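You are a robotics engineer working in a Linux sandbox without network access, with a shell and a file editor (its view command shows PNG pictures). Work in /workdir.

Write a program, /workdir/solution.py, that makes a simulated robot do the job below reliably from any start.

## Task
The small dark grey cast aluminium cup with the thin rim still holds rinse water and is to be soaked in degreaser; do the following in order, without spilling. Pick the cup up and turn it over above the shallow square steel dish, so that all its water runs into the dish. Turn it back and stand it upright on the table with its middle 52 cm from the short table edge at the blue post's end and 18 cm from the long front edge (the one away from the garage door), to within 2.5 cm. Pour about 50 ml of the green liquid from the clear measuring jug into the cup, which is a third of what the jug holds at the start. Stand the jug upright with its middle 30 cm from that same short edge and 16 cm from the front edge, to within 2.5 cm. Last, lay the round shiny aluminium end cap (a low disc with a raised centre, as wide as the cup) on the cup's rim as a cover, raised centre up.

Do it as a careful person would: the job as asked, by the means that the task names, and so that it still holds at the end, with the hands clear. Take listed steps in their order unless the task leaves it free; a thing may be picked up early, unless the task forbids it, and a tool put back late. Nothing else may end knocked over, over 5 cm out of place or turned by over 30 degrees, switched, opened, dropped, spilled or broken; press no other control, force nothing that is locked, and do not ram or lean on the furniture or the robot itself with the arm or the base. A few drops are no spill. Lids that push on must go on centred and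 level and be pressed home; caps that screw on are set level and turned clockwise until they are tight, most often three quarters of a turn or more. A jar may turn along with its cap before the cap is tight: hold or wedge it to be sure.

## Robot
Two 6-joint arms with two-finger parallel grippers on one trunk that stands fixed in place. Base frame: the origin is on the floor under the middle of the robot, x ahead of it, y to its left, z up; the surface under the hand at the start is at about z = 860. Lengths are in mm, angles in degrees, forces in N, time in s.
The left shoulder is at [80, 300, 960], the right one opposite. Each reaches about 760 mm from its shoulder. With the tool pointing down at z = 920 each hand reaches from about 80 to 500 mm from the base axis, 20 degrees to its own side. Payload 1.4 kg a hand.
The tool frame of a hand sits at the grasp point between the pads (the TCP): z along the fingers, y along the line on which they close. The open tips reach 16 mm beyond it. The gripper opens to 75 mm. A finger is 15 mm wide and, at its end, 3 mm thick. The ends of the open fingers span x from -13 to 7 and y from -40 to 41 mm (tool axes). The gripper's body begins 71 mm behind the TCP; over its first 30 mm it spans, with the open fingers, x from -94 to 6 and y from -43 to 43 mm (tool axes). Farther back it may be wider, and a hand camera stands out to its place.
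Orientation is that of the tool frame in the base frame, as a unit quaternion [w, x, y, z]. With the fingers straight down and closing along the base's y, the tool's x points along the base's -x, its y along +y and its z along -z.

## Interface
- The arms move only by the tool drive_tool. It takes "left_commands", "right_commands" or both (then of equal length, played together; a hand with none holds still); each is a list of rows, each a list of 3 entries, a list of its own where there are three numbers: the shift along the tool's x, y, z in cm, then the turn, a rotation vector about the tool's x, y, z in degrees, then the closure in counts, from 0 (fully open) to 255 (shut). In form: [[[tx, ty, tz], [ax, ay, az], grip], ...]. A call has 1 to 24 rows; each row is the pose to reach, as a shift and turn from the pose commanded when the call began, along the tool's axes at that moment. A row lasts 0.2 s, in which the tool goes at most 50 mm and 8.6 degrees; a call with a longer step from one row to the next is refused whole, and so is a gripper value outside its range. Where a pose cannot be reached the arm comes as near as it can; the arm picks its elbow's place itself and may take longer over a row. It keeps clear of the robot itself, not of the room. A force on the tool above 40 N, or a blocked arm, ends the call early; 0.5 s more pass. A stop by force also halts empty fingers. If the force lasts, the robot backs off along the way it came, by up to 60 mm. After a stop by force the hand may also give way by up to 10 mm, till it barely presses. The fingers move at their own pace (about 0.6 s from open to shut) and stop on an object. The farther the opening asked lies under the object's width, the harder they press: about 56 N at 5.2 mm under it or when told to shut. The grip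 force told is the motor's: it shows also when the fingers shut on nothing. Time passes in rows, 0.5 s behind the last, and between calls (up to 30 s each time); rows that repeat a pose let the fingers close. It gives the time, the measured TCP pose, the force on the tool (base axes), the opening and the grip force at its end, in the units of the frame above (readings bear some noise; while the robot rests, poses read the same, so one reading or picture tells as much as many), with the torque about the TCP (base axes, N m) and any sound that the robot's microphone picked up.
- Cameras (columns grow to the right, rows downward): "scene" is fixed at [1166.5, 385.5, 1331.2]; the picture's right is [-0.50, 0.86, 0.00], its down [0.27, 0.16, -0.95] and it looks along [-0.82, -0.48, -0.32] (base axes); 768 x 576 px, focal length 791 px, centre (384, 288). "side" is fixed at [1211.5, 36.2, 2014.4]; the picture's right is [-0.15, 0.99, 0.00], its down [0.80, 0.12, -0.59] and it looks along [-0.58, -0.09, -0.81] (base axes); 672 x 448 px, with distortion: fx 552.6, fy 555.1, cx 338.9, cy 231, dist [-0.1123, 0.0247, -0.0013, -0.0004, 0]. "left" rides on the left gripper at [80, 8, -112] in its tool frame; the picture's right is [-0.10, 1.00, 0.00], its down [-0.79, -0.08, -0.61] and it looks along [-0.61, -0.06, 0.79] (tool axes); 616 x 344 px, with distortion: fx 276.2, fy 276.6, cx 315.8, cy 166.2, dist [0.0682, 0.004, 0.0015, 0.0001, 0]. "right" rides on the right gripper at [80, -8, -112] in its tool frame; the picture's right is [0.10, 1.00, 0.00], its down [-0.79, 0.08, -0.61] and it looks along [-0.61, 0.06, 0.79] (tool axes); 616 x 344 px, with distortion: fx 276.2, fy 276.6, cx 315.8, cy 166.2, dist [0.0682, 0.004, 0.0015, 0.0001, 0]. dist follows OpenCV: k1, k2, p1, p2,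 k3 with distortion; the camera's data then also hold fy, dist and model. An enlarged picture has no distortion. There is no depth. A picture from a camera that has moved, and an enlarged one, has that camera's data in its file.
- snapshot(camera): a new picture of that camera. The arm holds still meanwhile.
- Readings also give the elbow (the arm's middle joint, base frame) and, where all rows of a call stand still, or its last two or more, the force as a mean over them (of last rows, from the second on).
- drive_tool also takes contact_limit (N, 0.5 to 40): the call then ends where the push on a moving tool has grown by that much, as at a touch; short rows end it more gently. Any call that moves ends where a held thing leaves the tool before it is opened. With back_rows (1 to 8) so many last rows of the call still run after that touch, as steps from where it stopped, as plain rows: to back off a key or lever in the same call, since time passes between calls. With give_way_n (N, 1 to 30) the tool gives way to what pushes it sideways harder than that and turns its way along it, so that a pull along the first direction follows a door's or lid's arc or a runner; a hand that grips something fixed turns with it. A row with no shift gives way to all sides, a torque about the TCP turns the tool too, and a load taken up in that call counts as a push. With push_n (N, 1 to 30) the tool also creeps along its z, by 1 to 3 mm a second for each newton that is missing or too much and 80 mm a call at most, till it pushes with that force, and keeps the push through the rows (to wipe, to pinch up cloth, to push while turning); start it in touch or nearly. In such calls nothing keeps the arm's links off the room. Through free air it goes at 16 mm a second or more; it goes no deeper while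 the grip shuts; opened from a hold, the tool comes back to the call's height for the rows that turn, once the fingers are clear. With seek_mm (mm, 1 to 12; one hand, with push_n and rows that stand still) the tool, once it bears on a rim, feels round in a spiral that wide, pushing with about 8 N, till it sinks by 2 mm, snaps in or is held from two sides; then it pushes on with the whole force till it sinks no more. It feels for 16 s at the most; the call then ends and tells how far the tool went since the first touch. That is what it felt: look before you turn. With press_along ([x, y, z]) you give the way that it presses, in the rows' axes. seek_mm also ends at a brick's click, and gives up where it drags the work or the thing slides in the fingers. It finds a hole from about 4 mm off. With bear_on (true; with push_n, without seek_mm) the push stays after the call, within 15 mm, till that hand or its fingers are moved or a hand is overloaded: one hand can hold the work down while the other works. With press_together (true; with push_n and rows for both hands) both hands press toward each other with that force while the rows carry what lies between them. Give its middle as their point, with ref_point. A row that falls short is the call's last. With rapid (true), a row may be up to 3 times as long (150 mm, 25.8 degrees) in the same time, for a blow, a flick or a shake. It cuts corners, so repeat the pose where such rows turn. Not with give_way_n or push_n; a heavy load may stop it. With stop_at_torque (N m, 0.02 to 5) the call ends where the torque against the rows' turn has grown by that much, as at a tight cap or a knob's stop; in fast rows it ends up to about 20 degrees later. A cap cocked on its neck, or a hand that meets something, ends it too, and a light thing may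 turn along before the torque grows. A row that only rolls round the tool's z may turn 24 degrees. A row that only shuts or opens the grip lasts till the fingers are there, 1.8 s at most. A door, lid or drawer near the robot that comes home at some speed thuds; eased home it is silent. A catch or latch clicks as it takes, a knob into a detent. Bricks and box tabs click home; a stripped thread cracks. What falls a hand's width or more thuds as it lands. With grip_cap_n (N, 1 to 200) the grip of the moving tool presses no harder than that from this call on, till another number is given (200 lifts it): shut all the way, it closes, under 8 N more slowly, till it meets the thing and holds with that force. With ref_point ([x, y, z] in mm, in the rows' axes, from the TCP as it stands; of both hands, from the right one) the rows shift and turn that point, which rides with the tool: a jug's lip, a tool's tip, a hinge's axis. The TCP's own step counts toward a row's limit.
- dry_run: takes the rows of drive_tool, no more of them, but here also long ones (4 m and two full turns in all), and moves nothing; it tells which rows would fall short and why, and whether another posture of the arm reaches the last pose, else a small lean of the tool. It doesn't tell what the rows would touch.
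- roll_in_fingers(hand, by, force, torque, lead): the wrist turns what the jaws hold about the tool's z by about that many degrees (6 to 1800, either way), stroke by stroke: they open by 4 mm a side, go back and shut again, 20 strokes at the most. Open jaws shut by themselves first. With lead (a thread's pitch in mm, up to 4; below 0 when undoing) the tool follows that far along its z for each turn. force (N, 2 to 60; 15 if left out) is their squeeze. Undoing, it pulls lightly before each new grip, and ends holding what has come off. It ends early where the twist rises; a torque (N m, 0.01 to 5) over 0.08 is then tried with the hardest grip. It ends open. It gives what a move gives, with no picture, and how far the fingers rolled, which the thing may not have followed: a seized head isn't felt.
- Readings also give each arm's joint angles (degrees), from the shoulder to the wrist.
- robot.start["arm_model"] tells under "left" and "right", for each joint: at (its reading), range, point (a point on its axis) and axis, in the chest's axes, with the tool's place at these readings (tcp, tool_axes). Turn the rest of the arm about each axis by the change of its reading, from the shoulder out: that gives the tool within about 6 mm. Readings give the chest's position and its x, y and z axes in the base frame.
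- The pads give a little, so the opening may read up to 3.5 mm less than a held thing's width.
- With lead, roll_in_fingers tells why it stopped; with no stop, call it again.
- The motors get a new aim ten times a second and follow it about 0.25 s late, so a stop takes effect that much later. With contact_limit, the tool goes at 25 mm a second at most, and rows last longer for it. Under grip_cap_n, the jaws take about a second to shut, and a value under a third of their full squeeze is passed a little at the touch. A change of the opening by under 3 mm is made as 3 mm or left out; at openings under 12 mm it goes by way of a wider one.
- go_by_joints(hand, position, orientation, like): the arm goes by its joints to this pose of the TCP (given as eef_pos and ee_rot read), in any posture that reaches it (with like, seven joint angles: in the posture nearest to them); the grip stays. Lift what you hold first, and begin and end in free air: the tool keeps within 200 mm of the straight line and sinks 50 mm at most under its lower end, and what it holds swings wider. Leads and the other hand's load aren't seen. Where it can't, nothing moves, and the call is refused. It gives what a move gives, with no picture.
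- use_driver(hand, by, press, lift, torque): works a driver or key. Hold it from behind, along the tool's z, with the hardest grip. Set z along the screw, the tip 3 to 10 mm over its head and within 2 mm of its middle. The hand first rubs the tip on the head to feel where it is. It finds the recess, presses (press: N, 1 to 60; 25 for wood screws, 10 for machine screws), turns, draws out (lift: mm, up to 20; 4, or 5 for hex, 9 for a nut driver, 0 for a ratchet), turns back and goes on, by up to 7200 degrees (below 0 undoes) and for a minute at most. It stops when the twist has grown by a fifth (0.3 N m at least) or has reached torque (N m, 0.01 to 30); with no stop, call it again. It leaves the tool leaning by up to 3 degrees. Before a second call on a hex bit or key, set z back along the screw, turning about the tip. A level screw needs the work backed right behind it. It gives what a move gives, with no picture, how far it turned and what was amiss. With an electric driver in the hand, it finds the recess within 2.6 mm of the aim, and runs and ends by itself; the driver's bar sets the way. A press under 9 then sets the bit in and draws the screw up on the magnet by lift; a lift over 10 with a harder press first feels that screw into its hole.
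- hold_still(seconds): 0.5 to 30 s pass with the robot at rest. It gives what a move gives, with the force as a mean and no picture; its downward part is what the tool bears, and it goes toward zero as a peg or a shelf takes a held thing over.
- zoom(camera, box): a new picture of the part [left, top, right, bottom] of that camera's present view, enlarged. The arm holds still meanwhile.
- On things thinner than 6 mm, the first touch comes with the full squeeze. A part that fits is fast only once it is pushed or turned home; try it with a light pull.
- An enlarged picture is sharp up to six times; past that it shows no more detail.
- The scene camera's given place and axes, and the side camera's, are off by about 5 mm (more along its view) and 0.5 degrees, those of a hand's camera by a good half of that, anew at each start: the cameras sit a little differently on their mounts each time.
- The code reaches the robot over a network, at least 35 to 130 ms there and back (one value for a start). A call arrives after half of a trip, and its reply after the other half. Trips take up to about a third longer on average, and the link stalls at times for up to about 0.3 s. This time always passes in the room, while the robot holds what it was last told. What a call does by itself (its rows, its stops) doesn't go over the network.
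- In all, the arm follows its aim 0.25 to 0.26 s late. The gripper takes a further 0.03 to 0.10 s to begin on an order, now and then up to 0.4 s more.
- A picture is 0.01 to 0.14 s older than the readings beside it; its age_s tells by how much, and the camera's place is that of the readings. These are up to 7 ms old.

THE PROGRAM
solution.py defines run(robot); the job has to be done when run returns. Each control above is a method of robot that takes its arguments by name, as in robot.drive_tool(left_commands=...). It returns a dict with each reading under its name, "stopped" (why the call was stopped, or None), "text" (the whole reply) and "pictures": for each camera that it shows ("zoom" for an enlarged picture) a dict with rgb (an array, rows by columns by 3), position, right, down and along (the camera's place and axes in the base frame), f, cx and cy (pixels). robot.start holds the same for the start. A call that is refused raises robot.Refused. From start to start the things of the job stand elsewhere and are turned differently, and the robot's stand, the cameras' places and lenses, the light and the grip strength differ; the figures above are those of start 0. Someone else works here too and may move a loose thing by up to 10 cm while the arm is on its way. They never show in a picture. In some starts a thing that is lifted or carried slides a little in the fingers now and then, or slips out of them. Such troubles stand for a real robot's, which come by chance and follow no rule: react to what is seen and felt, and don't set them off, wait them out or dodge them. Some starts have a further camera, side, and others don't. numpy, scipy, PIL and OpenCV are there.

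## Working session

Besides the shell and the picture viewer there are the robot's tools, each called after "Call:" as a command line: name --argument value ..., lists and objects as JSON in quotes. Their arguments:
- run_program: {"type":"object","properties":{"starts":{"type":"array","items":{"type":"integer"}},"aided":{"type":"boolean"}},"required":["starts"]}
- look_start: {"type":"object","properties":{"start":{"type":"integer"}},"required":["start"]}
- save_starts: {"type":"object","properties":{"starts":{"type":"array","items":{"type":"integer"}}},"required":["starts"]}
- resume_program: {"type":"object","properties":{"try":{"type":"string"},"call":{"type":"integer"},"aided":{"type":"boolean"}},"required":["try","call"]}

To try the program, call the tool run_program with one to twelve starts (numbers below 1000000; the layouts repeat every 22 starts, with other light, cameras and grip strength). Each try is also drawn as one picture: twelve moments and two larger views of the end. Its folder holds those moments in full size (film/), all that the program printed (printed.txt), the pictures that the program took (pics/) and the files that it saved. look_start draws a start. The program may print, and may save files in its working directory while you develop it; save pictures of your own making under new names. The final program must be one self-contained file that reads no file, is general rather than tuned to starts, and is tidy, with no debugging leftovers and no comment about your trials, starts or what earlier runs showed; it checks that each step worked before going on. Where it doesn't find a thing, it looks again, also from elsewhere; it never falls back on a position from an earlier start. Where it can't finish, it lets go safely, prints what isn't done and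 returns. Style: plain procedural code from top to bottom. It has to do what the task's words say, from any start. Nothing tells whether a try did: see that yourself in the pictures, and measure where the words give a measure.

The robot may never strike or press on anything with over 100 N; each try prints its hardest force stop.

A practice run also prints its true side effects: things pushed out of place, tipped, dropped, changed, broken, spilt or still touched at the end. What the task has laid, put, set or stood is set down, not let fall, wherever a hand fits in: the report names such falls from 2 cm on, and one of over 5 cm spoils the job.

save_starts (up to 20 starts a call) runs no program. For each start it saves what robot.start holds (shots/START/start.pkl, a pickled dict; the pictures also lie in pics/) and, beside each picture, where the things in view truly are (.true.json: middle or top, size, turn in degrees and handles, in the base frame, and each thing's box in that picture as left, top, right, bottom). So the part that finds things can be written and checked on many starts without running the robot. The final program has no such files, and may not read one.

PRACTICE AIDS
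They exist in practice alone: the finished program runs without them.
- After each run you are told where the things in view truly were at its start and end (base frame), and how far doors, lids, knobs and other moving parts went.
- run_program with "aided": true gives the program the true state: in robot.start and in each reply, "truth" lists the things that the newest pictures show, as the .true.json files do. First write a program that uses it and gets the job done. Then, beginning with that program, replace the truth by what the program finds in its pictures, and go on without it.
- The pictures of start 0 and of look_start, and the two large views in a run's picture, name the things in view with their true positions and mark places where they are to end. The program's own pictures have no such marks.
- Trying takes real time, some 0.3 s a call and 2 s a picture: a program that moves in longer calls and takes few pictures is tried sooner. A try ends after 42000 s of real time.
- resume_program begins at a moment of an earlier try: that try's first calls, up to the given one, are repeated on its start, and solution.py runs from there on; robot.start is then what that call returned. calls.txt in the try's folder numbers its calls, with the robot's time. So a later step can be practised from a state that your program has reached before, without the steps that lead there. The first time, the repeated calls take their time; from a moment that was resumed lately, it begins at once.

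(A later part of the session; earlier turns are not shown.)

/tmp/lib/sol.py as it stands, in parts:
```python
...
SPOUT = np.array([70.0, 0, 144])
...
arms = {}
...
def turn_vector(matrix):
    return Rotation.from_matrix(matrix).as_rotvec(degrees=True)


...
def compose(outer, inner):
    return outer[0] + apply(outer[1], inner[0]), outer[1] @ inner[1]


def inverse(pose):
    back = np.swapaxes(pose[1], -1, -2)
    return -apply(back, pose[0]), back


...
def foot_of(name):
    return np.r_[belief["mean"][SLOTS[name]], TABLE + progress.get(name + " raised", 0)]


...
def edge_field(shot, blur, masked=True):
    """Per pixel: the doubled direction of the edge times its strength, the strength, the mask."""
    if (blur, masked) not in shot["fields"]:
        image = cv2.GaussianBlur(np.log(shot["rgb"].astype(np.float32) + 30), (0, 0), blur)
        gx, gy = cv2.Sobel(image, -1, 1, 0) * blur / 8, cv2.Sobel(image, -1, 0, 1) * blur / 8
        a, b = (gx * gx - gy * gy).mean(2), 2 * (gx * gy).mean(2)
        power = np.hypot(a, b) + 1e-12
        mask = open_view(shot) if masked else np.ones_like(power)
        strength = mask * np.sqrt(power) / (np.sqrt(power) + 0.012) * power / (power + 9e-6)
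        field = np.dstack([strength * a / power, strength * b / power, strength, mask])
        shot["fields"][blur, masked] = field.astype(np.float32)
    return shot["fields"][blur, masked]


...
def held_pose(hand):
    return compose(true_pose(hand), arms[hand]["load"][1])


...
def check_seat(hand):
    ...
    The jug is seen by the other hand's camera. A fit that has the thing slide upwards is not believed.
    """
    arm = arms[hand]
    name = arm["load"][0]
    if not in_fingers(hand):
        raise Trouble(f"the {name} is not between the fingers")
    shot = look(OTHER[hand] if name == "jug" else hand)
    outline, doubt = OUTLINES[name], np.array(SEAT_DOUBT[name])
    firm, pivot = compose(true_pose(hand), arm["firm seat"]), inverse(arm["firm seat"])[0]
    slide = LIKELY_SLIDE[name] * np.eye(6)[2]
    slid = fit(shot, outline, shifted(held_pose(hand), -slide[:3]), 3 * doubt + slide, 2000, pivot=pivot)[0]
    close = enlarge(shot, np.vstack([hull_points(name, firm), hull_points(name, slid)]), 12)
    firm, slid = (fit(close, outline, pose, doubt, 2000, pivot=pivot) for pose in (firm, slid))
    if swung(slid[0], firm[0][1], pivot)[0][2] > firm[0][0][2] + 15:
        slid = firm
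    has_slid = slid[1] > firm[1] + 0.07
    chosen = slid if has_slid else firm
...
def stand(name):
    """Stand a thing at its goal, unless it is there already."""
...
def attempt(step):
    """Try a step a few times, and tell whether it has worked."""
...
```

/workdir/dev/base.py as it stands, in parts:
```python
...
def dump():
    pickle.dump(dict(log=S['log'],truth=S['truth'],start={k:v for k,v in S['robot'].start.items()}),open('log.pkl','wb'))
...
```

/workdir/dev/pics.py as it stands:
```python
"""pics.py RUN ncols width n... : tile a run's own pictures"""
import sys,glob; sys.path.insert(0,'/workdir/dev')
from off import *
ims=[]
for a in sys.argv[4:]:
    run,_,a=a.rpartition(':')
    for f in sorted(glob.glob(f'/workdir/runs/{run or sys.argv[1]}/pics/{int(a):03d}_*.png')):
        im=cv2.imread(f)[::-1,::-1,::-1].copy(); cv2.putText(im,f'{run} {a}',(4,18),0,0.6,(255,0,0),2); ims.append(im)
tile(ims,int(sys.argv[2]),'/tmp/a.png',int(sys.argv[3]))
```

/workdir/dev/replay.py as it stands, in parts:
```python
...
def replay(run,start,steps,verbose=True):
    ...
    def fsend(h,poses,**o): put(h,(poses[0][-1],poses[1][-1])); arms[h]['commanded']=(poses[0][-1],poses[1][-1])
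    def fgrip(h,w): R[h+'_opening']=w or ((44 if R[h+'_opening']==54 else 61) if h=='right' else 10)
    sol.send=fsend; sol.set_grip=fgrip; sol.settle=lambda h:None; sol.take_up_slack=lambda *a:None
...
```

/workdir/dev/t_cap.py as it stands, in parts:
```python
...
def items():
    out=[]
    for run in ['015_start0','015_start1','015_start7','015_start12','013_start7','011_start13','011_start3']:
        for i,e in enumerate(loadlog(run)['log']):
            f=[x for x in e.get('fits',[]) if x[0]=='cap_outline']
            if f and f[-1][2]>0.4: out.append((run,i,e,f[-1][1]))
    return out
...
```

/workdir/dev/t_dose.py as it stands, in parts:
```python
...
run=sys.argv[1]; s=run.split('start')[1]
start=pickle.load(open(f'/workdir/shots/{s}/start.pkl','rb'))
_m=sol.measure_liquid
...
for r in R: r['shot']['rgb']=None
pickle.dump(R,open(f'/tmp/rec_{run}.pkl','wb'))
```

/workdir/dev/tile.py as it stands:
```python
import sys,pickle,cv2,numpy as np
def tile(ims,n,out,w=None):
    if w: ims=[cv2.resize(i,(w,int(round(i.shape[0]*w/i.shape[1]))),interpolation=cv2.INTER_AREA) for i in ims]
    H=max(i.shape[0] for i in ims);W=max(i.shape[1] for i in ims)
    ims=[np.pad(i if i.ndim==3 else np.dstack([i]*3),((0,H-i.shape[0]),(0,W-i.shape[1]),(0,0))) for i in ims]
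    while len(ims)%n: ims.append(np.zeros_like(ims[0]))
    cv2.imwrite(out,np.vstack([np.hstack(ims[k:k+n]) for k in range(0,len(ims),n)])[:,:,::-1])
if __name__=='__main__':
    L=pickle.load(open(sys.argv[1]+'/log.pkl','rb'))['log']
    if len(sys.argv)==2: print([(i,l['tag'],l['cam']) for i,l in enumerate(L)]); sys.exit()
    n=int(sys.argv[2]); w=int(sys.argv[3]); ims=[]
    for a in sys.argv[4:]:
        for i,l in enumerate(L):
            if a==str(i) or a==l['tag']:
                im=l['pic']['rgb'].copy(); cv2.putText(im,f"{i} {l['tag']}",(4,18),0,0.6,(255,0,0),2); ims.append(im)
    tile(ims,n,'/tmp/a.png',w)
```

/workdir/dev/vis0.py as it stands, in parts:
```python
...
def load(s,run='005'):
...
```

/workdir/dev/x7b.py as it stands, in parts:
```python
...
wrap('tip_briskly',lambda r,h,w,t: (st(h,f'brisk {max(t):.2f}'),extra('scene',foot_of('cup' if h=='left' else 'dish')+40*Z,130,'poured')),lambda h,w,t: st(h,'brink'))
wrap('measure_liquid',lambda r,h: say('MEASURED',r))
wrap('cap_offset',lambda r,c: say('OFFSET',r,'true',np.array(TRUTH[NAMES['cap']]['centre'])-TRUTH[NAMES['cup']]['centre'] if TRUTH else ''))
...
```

```bash
cd /workdir; python - <<'E'
import numpy as np,cv2,glob
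D={148:((625,-270),(675,5),(658,217),(673,4)),149:((575,-320),(623,-51),(603,167),(624,-52)),150:((475,-220),(520,51),(506,266),(518,51)),
151:((575,-270),(624,-3),(600,207),(624,-3)),152:((525,-320),(573,-47),(554,167),(573,-47)),153:((525,-270),(569,-3),(554,213),(569,-3)),
154:((525,-320),(574,-53),(556,161),(571,-53)),155:((525,-220),(568,49),(554,271),(567,50)),156:((525,-270),(574,-2),(557,212),(574,-2)),
157:((475,-270),(522,0),(504,207),(522,-2)),158:((475,-220),(518,52),(505,258),(518,50)),159:((525,-270),(569,0),(556,219),(569,1))}
for s,(t,c,j,p) in D.items():
    k=np.add(t,[-135,790]); n=np.linalg.norm
    print(s,'cup %.0f jug %.0f cap %.1f'%(n(c-(k+[180,-520])),n(j-(k+[160,-300])),n(np.subtract(p,c))))
rows=[]
for s in D:
    r=[]
    fs=sorted(glob.glob(f'/workdir/runs/043_start{s}/pics/*_zoom.png'))
    for f in fs[-21:-10]+fs[-1:]:
        im=cv2.resize(cv2.imread(f)[::-1,::-1],(160,90),interpolation=cv2.INTER_AREA).copy(); cv2.putText(im,f"{s}:{f.split('/')[-1][:3]}",(2,12),0,0.4,(0,0,255),1); r.append(im)
    rows.append(np.hstack(r))
cv2.imwrite('/tmp/a.png',np.vstack(rows))
E
for s in 149 154 155 157; do ls runs/043_start$s/pics | grep png | sed 's/.png//;s/_zoom/z/;s/_left/L/;s/_right/R/' | tr '\n' ' '; echo; done
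```

```text
148 cup 7 jug 9 cap 2.2
149 cup 3 jug 4 cap 1.4
150 cup 1 jug 7 cap 2.0
151 cup 5 jug 13 cap 0.0
152 cup 4 jug 5 cap 0.0
153 cup 3 jug 8 cap 0.0
154 cup 5 jug 11 cap 3.0
155 cup 2 jug 4 cap 1.4
156 cup 4 jug 11 cap 0.0
157 cup 2 jug 14 cap 2.0
158 cup 3 jug 13 cap 2.0
159 cup 1 jug 6 cap 1.0
000L 000R 000_scene 000_side 005L 007L 010L 012L 014R 017R 019R 021R 024L 025z 029R 030z 033R 034z 036R 037z 041R 042z 046R 047z 049R 050z 052R 053z 059R 060z 066L 067z 068R 069z 081R 082z 096R 097z 103R 104z 114R 115z 119R 120z 122R 123z 126R 127z 129L 130z 137L 138z 142L 143z 156R 157z 168R 169z 171R 172z 180R 181z 185R 186z 190R 191z 197R 198z 205R 206z 216R 217z 222R 223z 227R 228z 239L 240z 243L 244z 247R 248z 251R 252z 254R 255z 259R 260z 264R 265z 272L 273z 276R 277z 279R 280z 282R 283z 284R 285z 288R 290R 292R 294R 296R 297z 299L 300z 303R 304z 307R 308z 310R 311z 315R 316z 319R 320z 325R 326z 330R 331z 338R 339z 341R 342z 343R 344z 351L 352z 353R 354z 358L 359z 360R 361z 366L 367z 368R 369z 
000L 000R 000_scene 000_side 005L 007L 010L 012L 015R 017R 019R 022R 024L 025z 029R 031z 034R 035z 037R 039z 045R 046z 051R 052z 054R 055z 057R 058z 065R 066z 078L 079z 083R 084z 087R 088z 090R 091z 097R 098z 101R 103z 107R 108z 111R 112z 119R 120z 127L 128z 129R 130z 141R 142z 156R 157z 162R 163z 172R 173z 177R 178z 180R 181z 183R 184z 187L 188z 198L 199z 203L 204z 218R 219z 231R 232z 234R 235z 243R 244z 249R 250z 253R 254z 256R 257z 259R 260z 273R 274z 276R 277z 283R 284z 293R 294z 297R 298z 305R 306z 308R 309z 314R 315z 328R 329z 334R 335z 341R 342z 352L 353z 356L 357z 360R 361z 363R 364z 366R 367z 373R 374z 380R 381z 387R 388z 392R 393z 400R 401z 403R 404z 405R 406z 410L 411z 412R 413z 415L 416z 417R 418z 424L 425z 426R 427z 
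000L 000R 000_scene 000_side 005L 007L 010L 012L 015R 017R 019R 022R 024L 025z 030R 031z 034R 035z 038R 039z 044R 045z 048R 049z 053R 054z 056R 057z 064R 065z 074L 075z 078L 079z 080L 081z 083L 086L 088L 090L 093L 094z 098L 099z 106R 107z 110R 111z 122L 123z 127R 128z 130R 131z 134R 135z 142R 143z 146R 147z 149R 150z 152R 153z 158R 159z 167L 168z 171L 172z 173L 174z 176L 178L 180L 182L 188R 189z 196R 197z 207L 208z 212R 213z 215R 216z 218R 219z 227R 228z 232R 233z 236R 237z 239R 240z 247R 248z 254L 255z 256R 257z 268R 269z 283R 284z 288R 289z 298R 299z 302R 303z 306R 307z 309R 310z 312L 313z 321L 322z 325L 326z 336R 337z 346R 347z 350R 351z 358R 359z 364R 365z 372R 373z 375R 376z 378R 379z 389R 390z 394R 395z 400R 401z 411L 412z 415L 416z 419R 420z 423R 424z 426R 427z 432R 433z 436R 437z 443R 444z 448R 449z 453R 454z 458R 459z 460R 461z 464L 465z 466R 467z 472L 473z 474R 475z 
000L 000R 000_scene 000_side 005L 007L 010L 012L 015R 017R 019R 022R 024L 025z 030R 031z 034R 035z 037R 038z 044R 045z 049R 050z 057R 058z 060R 061z 068R 069z 076L 077z 079L 080z 084L 085z 092R 093z 100R 101z 112L 113z 117R 118z 120R 121z 124R 125z 129R 130z 134R 135z 137R 138z 140R 141z 147R 148z 153L 154z 155R 156z 164R 165z 176R 177z 181R 182z 191R 192z 195R 196z 199R 200z 202R 203z 205L 206z 214L 215z 219L 220z 235R 236z 246R 247z 250R 251z 256R 257z 261R 262z 265R 266z 270R 271z 276R 277z 287R 288z 292R 293z 300R 301z 311L 312z 315L 316z 319R 320z 322R 323z 326R 327z 330R 331z 334R 335z 339R 340z 344R 345z 349R 350z 353R 354z 355R 356z 363L 364z 365R 366z 371L 372z 373R 374z 
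```

View /tmp/a.png

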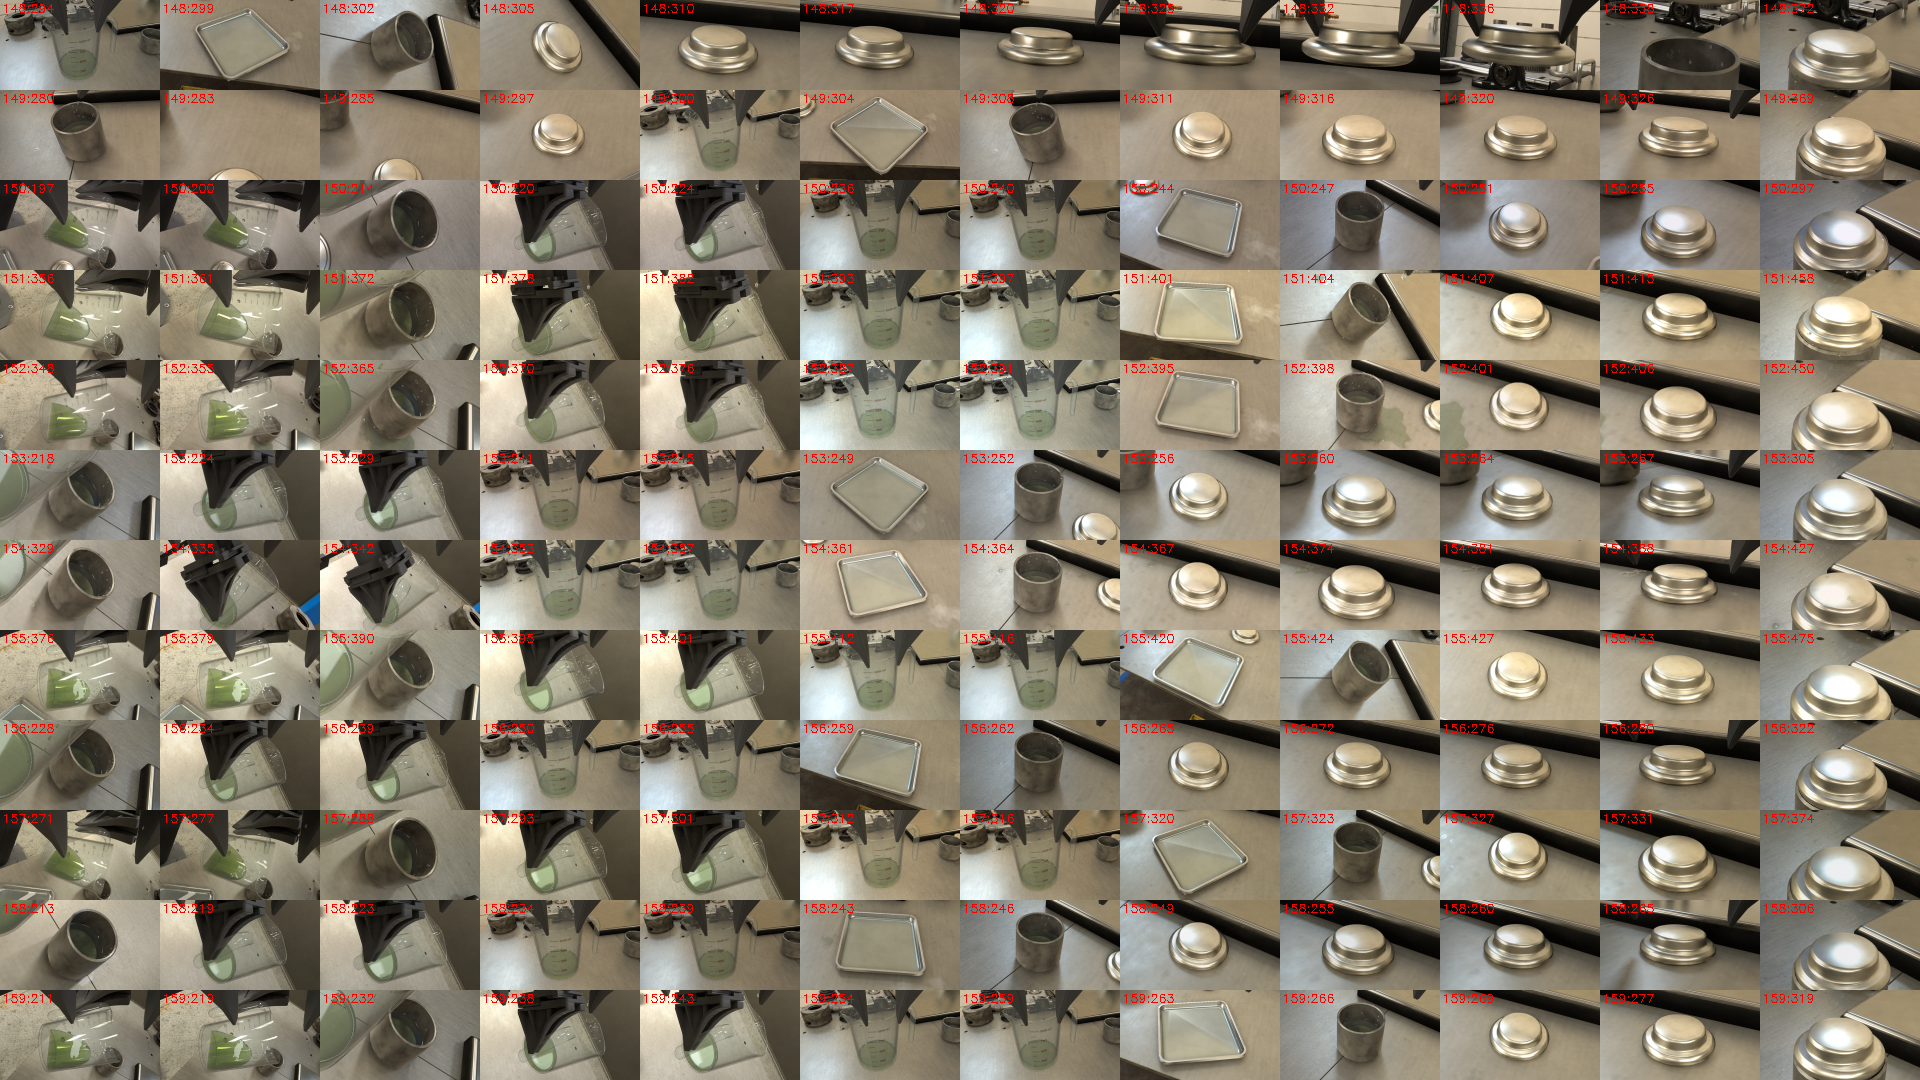

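View /workdir/runs/043_start155/film.png

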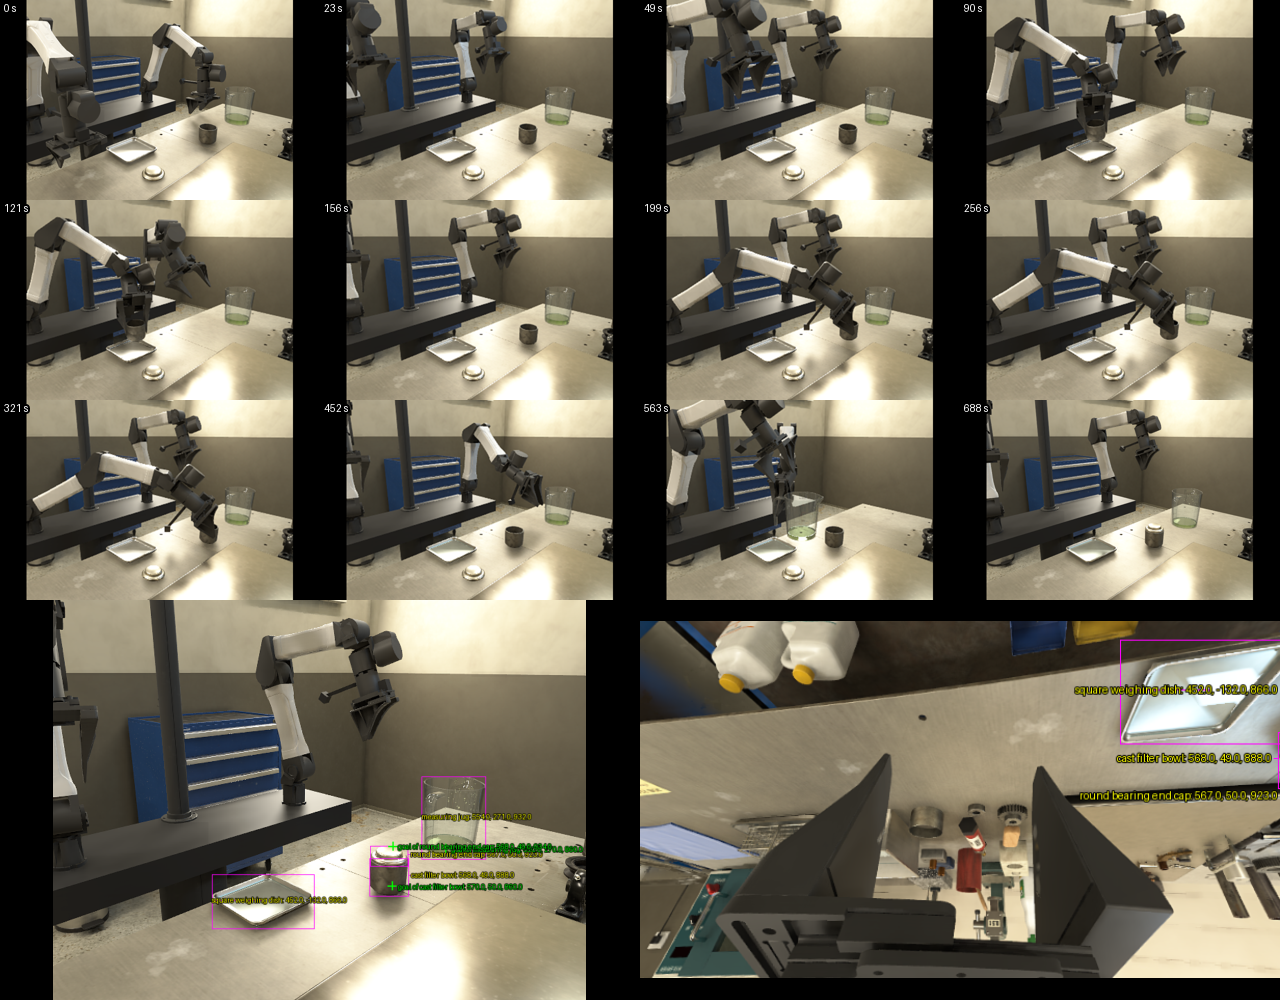

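```bash
cd /workdir/dev; ls ../runs/043_start152/pics | grep png | sed 's/.png//;s/_zoom/z/;s/_left/L/;s/_right/R/' | tr '\n' ' '; echo; ls ../shots | sort -n | tr '\n' ' '
```

```text
000L 000R 000_scene 000_side 005L 007L 010L 012L 014R 017R 019R 022R 024L 025z 029R 030z 033R 034z 037R 038z 042R 043z 047R 048z 051R 052z 055R 056z 063R 064z 070L 071z 072R 073z 085R 086z 100R 101z 106R 107z 117R 118z 122R 123z 125R 126z 129R 130z 132L 133z 139L 140z 142L 143z 154R 155z 168R 169z 172R 173z 181R 182z 186R 187z 192R 193z 195R 196z 199R 200z 211R 212z 214R 215z 217R 218z 225R 226z 228R 229z 231R 232z 239R 240z 245R 246z 257L 258z 261R 262z 265R 266z 268R 269z 271R 272z 274R 275z 277R 278z 280L 281z 290L 291z 296L 297z 309R 310z 319R 320z 322R 323z 329R 330z 335R 336z 342R 343z 347R 348z 354R 355z 364R 365z 369R 370z 375R 376z 386L 387z 390L 391z 394R 395z 397R 398z 400R 401z 405R 406z 412R 413z 415R 416z 420R 421z 426R 427z 429R 430z 431R 432z 439L 440z 441R 442z 447L 448z 449R 450z 
0 1 2 3 4 5 6 7 8 9 10 11 12 13 14 15 16 17 18 19 20 21 22 23 24 25 26 27 28 29 30 31 32 33 34 35 36 37 38 39 100 101 102 103 104 105 106 107 108 109 110 111 112 113 114 115 116 117 118 119 120 121 122 123 
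```

Call:
save_starts --starts '[137,140,145,146,148,149,150,151,152,153,154,155,156,157,158,159]'

```text
shots/137: start.pkl, pics/000_scene.true.json, pics/000_right.true.json, pics/000_left.true.json, pics/000_side.true.json
shots/140: start.pkl, pics/000_scene.true.json, pics/000_right.true.json, pics/000_left.true.json, pics/000_side.true.json
shots/145: start.pkl, pics/000_scene.true.json, pics/000_right.true.json, pics/000_left.true.json, pics/000_side.true.json
shots/146: start.pkl, pics/000_scene.true.json, pics/000_right.true.json, pics/000_left.true.json, pics/000_side.true.json
shots/148: start.pkl, pics/000_scene.true.json, pics/000_right.true.json, pics/000_left.true.json, pics/000_side.true.json
shots/149: start.pkl, pics/000_scene.true.json, pics/000_right.true.json, pics/000_left.true.json, pics/000_side.true.json
shots/150: start.pkl, pics/000_scene.true.json, pics/000_right.true.json, pics/000_left.true.json, pics/000_side.true.json
shots/151: start.pkl, pics/000_scene.true.json, pics/000_right.true.json, pics/000_left.true.json, pics/000_side.true.json
shots/152: start.pkl, pics/000_scene.true.json, pics/000_right.true.json, pics/000_left.true.json, pics/000_side.true.json
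shots/153: start.pkl, pics/000_scene.true.json, pics/000_right.true.json, pics/000_left.true.json, pics/000_side.true.json
shots/154: start.pkl, pics/000_scene.true.json, pics/000_right.true.json, pics/000_left.true.json, pics/000_side.true.json
shots/155: start.pkl, pics/000_scene.true.json, pics/000_right.true.json, pics/000_left.true.json, pics/000_side.true.json
shots/156: start.pkl, pics/000_scene.true.json, pics/000_right.true.json, pics/000_left.true.json, pics/000_side.true.json
shots/157: start.pkl, pics/000_scene.true.json, pics/000_right.true.json, pics/000_left.true.json, pics/000_side.true.json
shots/158: start.pkl, pics/000_scene.true.json, pics/000_right.true.json, pics/000_left.true.json, pics/000_side.true.json
shots/159: start.pkl, pics/000_scene.true.json, pics/000_right.true.json, pics/000_left.true.json, pics/000_side.true.json
```

```bash
cd /workdir/dev; python pics.py 043_start152 4 480 169 173 200 212 215 218 226 229 232 320 323 330 336 355 365 398; cp /tmp/a.png /tmp/b.png; python pics.py 043_start157 3 616 76 77 79 80 043_start155:74 043_start155:78 043_start155:80 043_start155:167 043_start155:254
```

```text
(no output)
```

View /tmp/b.png

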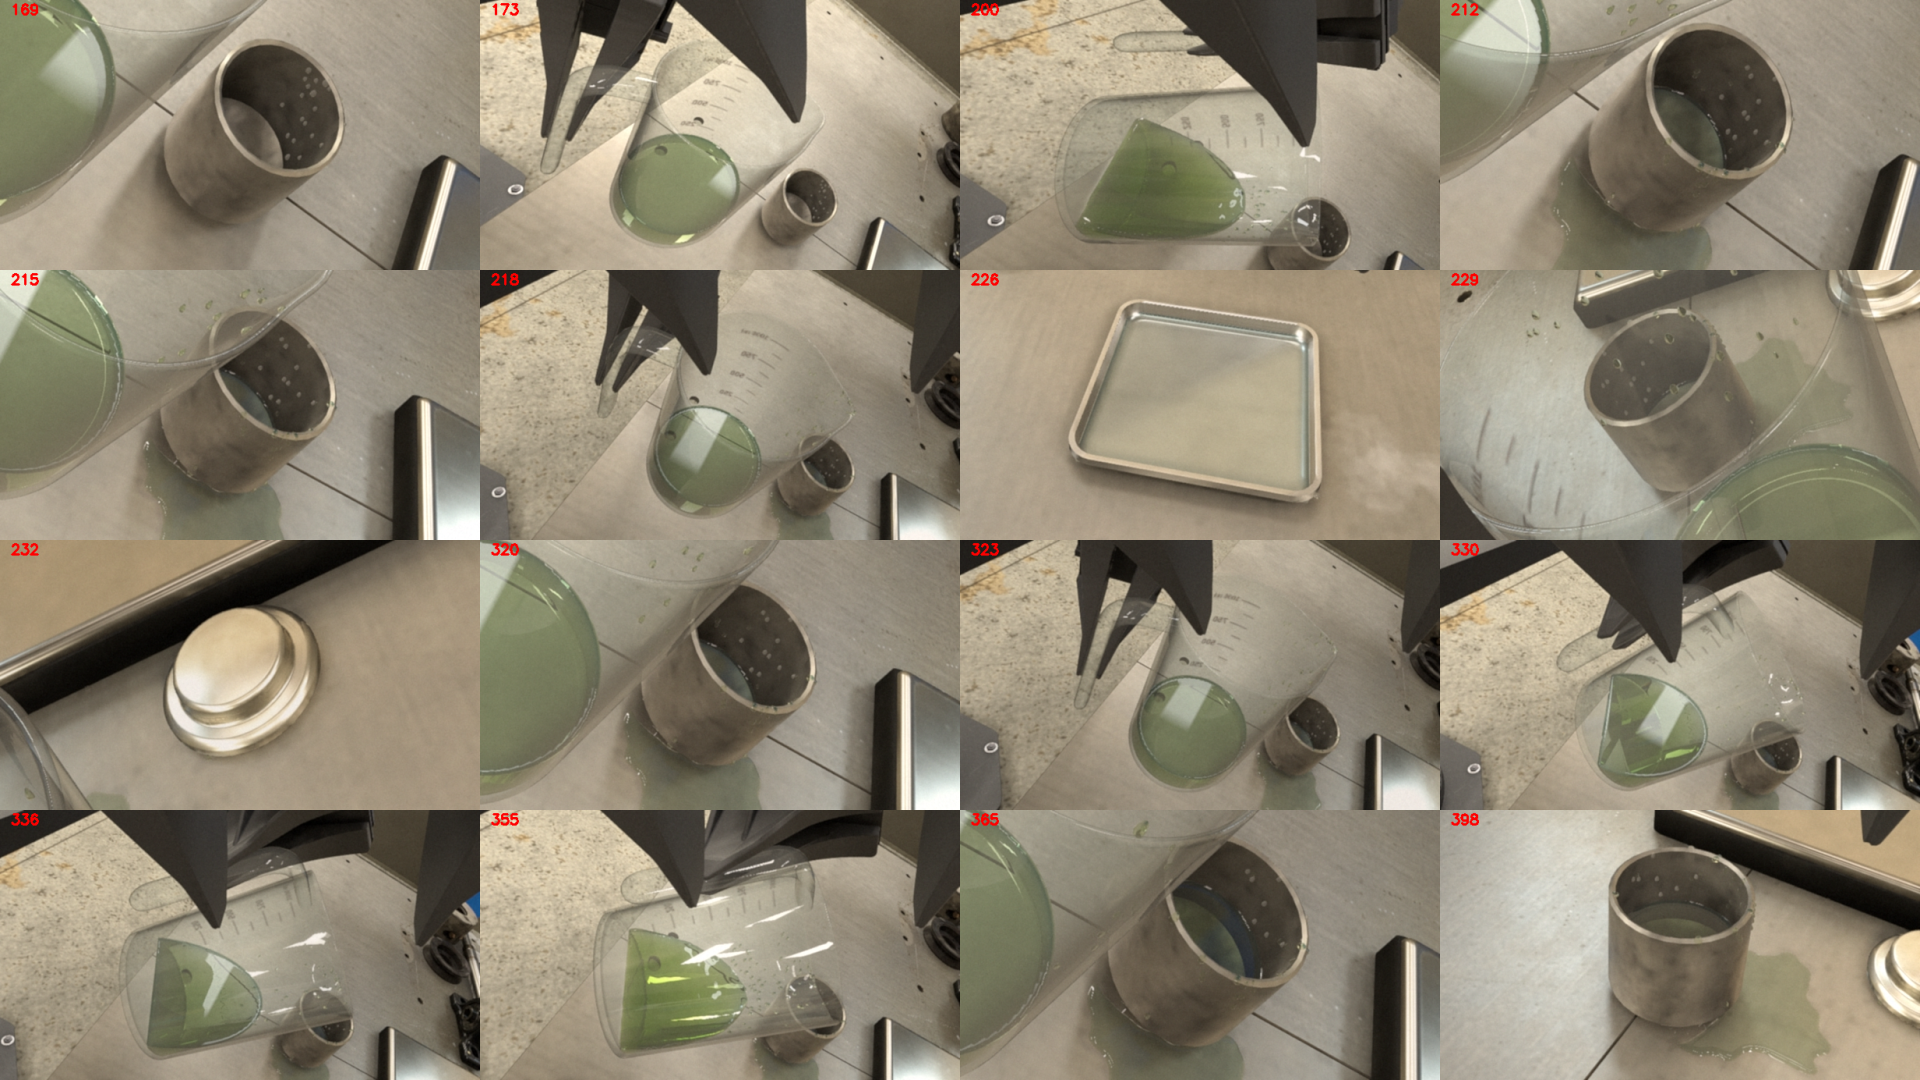

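View /tmp/a.png

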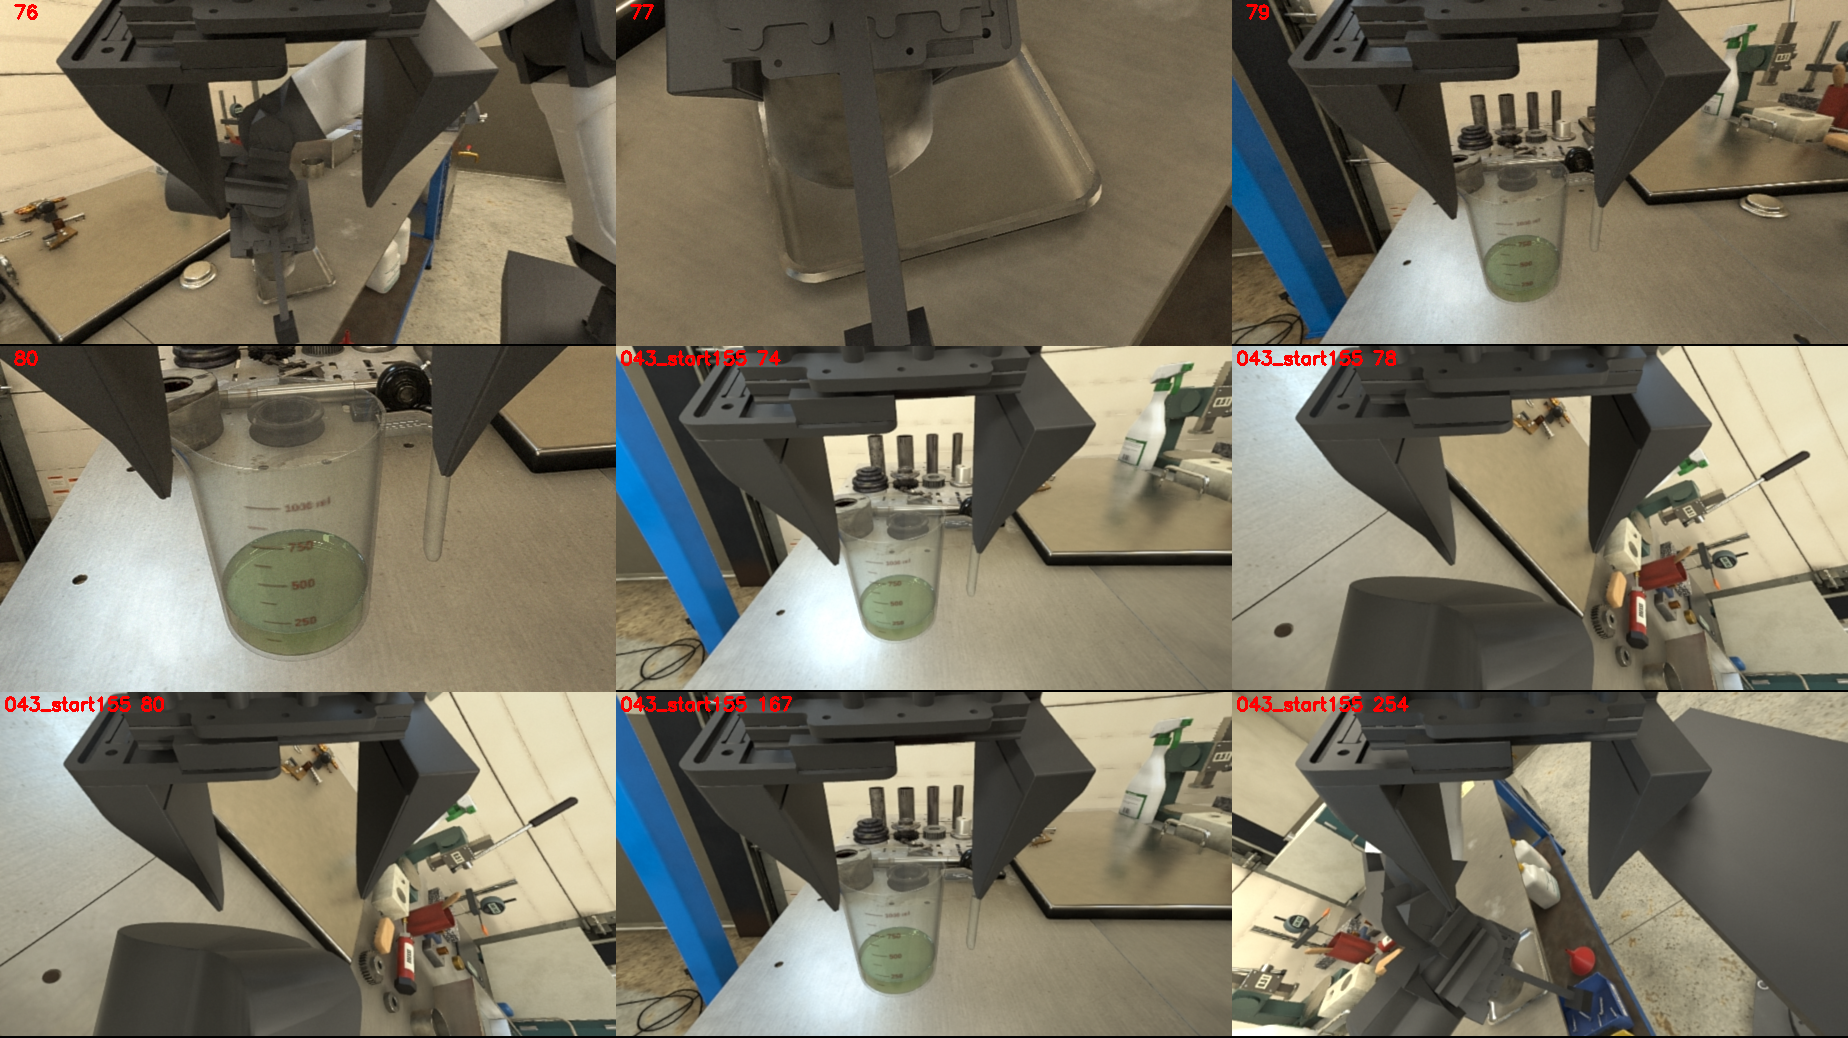

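```bash
cd /workdir/dev; cat off.py; sed -i "s/def fgrip(h,w): R\[h+'_opening'\]=/def fgrip(h,w): R[h+'_finger_force']=55; R[h+'_opening']=/" replay.py; cat > t_dose2.py <<'E'
from replay import *
run=sys.argv[1]; s=run.split('start')[1]
start=pickle.load(open(f'/workdir/shots/{s}/start.pkl','rb'))
_m=sol.measure_liquid
def m(h):
    r=_m(h); print(s,'MEASURED',r,flush=True); return r
sol.measure_liquid=m
_c=sol.check_seat
def c(h):
    r=_c(h)
    if h=='left':
        seat=arms[h]['load'][1]; f=arms[h]['firm seat']
        print(s,' seat',r,'grip at',inverse(seat)[0],'turn in jug axes',turn_vector(f[1].T@seat[1]),'spout-cup',compose(held_pose(h),(SPOUT,np.eye(3)))[0]-foot_of('cup'),flush=True)
    return r
sol.check_seat=c
_t=sol.tip_briskly
def t(h,w,tl):
    if h=='left': print(s,'brisk',max(tl),w['direction'],flush=True)
    return _t(h,w,tl)
sol.tip_briskly=t
def steps():
    for f in (survey,empty_cup,lambda:stand('cup'),dose):
        assert attempt(f)
try: REC=replay(run,start,steps,verbose=True)
finally: print(s,progress)
R=[r for r in REC if r['state']['arms']['left']['load']]
pickle.dump(R,open(f'/tmp/rec_{run}.pkl','wb'))
E
nproc; for s in 152 151 154 148; do timeout 560 python t_dose2.py 043_start$s > /tmp/r$s.txt 2>&1 & done; wait; cat /tmp/r152.txt
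```

```text
"""offline helpers: replay logged pictures through the solution's perception"""
import sys,pickle,time; sys.path[:0]=['/tmp/lib','/workdir/dev']
import sol; from sol import *
from tile import tile
np.set_printoptions(suppress=True,linewidth=200,precision=2)
NAMES=dict(cup='cast filter bowl',dish='square weighing dish',jug='measuring jug',cap='round bearing end cap',tab='table front strip')
class Fake:
    def __init__(s,start): s.start=start
def tpose(T,n):
    t=T[NAMES[n]]; p=np.array(t['centre'],float); p[2]=860; yaw=t['yaw']+(180 if n=='jug' else 0)
    if n=='jug': p+=15*level(float(yaw))
    return p,about(Z,yaw)
def tcorner(T): t=T[NAMES['tab']]['top']; return np.array([t[0]-135,t[1]+790])
def old(run,s):
    D=pickle.load(open(f'/workdir/runs/{run}_start{s}/log.pkl','rb')); set_up(Fake(D['start'])); out=[]
    for l in D['log']:
        if l['cam'] in HANDS:
            h=l['cam']; out.append(dict(l['pic'],hand=h,tool=compose(camera_pose(l['pic']),inverse(arms[h]['mount'])),opening=l['read'][h+'_opening'],fields={},**{'other arm':(np.zeros((0,3)),np.zeros(0))},tag=l['tag'],box=l['box']))
    return D,out
def drawn(shot,items,scale=1,mask=False):
    im=shot['rgb'].copy()
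    if mask: im[open_view(shot)<0.5,2]=160
    im=cv2.resize(im,None,fx=scale,fy=scale,interpolation=cv2.INTER_CUBIC)
    for shape,pose in items:
        L=shape(compose(inverse(pose),eye_pose(shot))[0])
        for u,v in project(shot,pose[0]+L[:,:3]@pose[1].T)*scale:
            if abs(u)<1e4 and abs(v)<1e4: cv2.circle(im,(int(u),int(v)),1,(255,0,0),-1)
    return im
2
025 jug_outline [514.05 101.52 865.17] heading 90.5 q 0.50 seen 0.96
025 jug_outline [513.84 101.7  865.31] heading 90.5 q 0.50 seen 0.95
133 jug_outline [514.06 100.9  864.11] heading 90.3 q 0.47 seen 0.96
133 jug_outline [513.99 100.9  864.16] heading 90.3 q 0.48 seen 0.96
140 jug_outline [514.65 101.91 864.6 ] heading 90.0 q 0.53 seen 0.71
143 jug_outline [515.42 101.11 861.79] heading 89.2 q 0.47 seen 0.67
154 jug_outline [525.76 105.1  886.23] heading 77.5 q 0.53 seen 0.47
155 jug_outline [526.37 101.81 886.72] heading 84.9 q 0.54 seen 0.51
155 jug_outline [526.28 103.   885.96] heading 78.0 q 0.56 seen 0.47
155 jug_outline [526.36 102.06 886.62] heading 77.9 q 0.58 seen 0.47
152  seat True grip at [-97.64 -15.02  72.57] turn in jug axes [  0.41   1.75 -11.22] spout-cup [-32.78 221.78 168.31]
172 jug_outline [474.34 -93.96 865.68] heading 34.7 q 0.51 seen 0.78
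173 jug_outline [475.27 -98.04 873.46] heading 31.5 q 0.49 seen 0.72
173 jug_outline [474.1  -93.43 865.22] heading 35.9 q 0.56 seen 0.75
173 jug_outline [473.83 -93.43 865.08] heading 35.8 q 0.57 seen 0.75
152  seat True grip at [-99.62   0.5   83.3 ] turn in jug axes [0. 0. 0.] spout-cup [-43.36  -5.41 148.42]
181 jug_outline [ 432.16 -112.22  909.59] heading 27.1 q 0.44 seen 0.65
182 jug_outline [ 432.32 -112.73  910.12] heading 29.7 q 0.49 seen 0.65
182 jug_outline [ 431.93 -111.85  909.47] heading 26.9 q 0.46 seen 0.65
182 jug_outline [ 432.31 -112.69  910.14] heading 29.7 q 0.49 seen 0.65
152  seat True grip at [-99.74   1.67  82.42] turn in jug axes [-0.66 -0.18  2.7 ] spout-cup [-18.98  -0.42 127.21]
186 jug_outline [ 424.67 -119.94  918.45] heading 25.9 q 0.40 seen 0.67
187 jug_outline [ 424.8  -119.13  918.54] heading 26.8 q 0.45 seen 0.67
187 jug_outline [ 424.77 -119.21  918.64] heading 26.8 q 0.45 seen 0.67
187 jug_outline [ 424.8  -119.39  918.75] heading 26.8 q 0.45 seen 0.67
152  seat True grip at [-97.41   1.42  84.43] turn in jug axes [-0.15 -0.84  3.32] spout-cup [-11.18  -4.98  99.06]
192 jug_outline [ 422.5  -119.41  920.18] heading 28.8 q 0.48 seen 0.75
193 jug_outline [ 424.15 -119.98  918.05] heading 30.8 q 0.51 seen 0.77
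193 jug_outline [ 422.73 -125.05  923.04] heading 26.1 q 0.53 seen 0.77
193 jug_outline [ 424.02 -119.85  917.99] heading 24.0 q 0.50 seen 0.77
152  seat True grip at [-100.26    2.61   83.3 ] turn in jug axes [-1.52 -0.42  5.92] spout-cup [-11.02   2.54  73.4 ]
195 jug_outline [ 422.69 -120.38  919.54] heading 36.8 q 0.46 seen 0.79
196 jug_outline [ 421.25 -122.53  922.71] heading 18.7 q 0.43 seen 0.78
196 jug_outline [ 422.49 -119.25  917.7 ] heading 37.0 q 0.45 seen 0.79
196 jug_outline [ 421.26 -123.64  922.74] heading 41.9 q 0.46 seen 0.80
152  seat True grip at [-95.88  15.75  82.57] turn in jug axes [-2.62  1.05 14.52] spout-cup [-17.08   4.62  77.34]
199 jug_outline [ 421.12 -119.94  921.36] heading 40.7 q 0.41 seen 0.78
200 jug_outline [ 421.83 -119.6   918.17] heading 11.2 q 0.38 seen 0.77
200 jug_outline [ 420.89 -121.62  921.42] heading 41.6 q 0.42 seen 0.77
200 jug_outline [ 422.21 -120.08  918.29] heading 43.0 q 0.41 seen 0.80
152  seat True grip at [-91.94  28.08  79.56] turn in jug axes [-4.1   1.71 23.02] spout-cup [-16.55   8.86  73.  ]
152 brisk 75.1963768115942 26.005288262524324
152 MEASURED 11.08353888186479
217 jug_outline [473.52 -78.97 871.46] heading 24.8 q 0.38 seen 0.86
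218 jug_outline [472.94 -84.52 882.85] heading 17.0 q 0.33 seen 0.78
218 jug_outline [473.71 -78.25 870.83] heading 24.6 q 0.40 seen 0.86
218 jug_outline [473.36 -82.59 881.6 ] heading 25.3 q 0.33 seen 0.84
152  seat True grip at [-97.93  -0.96  84.56] turn in jug axes [5.25 0.64 5.53] spout-cup [-32.79 -36.26 166.87]
225 jug_outline [ 470.19 -105.05  890.76] heading 27.9 q 0.19 seen 0.74
226 jug_outline [ 446.19 -132.27  913.19] heading 19.3 q 0.00 seen 0.00
226 jug_outline [ 470.19 -105.05  890.76] heading 27.9 q 0.00 seen 0.00
226 jug_outline [ 446.19 -132.27  913.19] heading 19.3 q 0.00 seen 0.00
152  seat False grip at [-97.93  -0.96  84.56] turn in jug axes [5.25 0.64 5.53] spout-cup [-14.72  -8.7  128.88]
Trouble: the jug does not sit well in the fingers.
152 {'poured': np.float64(11.08353888186479), 'onset': 68.25}
Traceback (most recent call last):
  File "/workdir/dev/t_dose2.py", line 24, in <module>
    try: REC=replay(run,start,steps,verbose=True)
             ~~~~~~^^^^^^^^^^^^^^^^^^^^^^^^^^^^^^
  File "/workdir/dev/replay.py", line 28, in replay
    try: steps()
         ~~~~~^^
  File "/workdir/dev/t_dose2.py", line 23, in steps
    assert attempt(f)
           ~~~~~~~^^^
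  File "/tmp/lib/sol.py", line 1697, in attempt
    recover()
    ~~~~~~~^^
  File "/tmp/lib/sol.py", line 1684, in recover
    confirm(OTHER[hand], name)
    ~~~~~~~^^^^^^^^^^^^^^^^^^^
  File "/tmp/lib/sol.py", line 1144, in confirm
    if any(sight(hand, name, pose_of(name), doubt) for doubt in (5, 15)):
       ~~~^^^^^^^^^^^^^^^^^^^^^^^^^^^^^^^^^^^^^^^^^^^^^^^^^^^^^^^^^^^^^^
  File "/tmp/lib/sol.py", line 1144, in <genexpr>
    if any(sight(hand, name, pose_of(name), doubt) for doubt in (5, 15)):
           ~~~~~^^^^^^^^^^^^^^^^^^^^^^^^^^^^^^^^^^
  File "/tmp/lib/sol.py", line 1109, in sight
    close = enlarge(look(hand), hull_points(name, pose), 8 + 2 * doubt)
                    ~~~~^^^^^^
  File "/tmp/lib/sol.py", line 913, in look
    shot = shoot(hand)
  File "/tmp/lib/sol.py", line 654, in shoot
    picture = link["robot"].snapshot(camera=hand)["pictures"][hand]
              ~~~~~~~~~~~~~~~~~~~~~~^^^^^^^^^^^^^
  File "/workdir/dev/replay.py", line 15, in snapshot
    def snapshot(s,camera): return s.pic(camera,camera)
                                   ~~~~~^^^^^^^^^^^^^^^
  File "/workdir/dev/replay.py", line 12, in pic
    f=files.pop(0); assert kind in f,(f,kind)
                           ^^^^^^^^^
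AssertionError: ('/workdir/runs/043_start152/pics/240_zoom.png', 'right')
```

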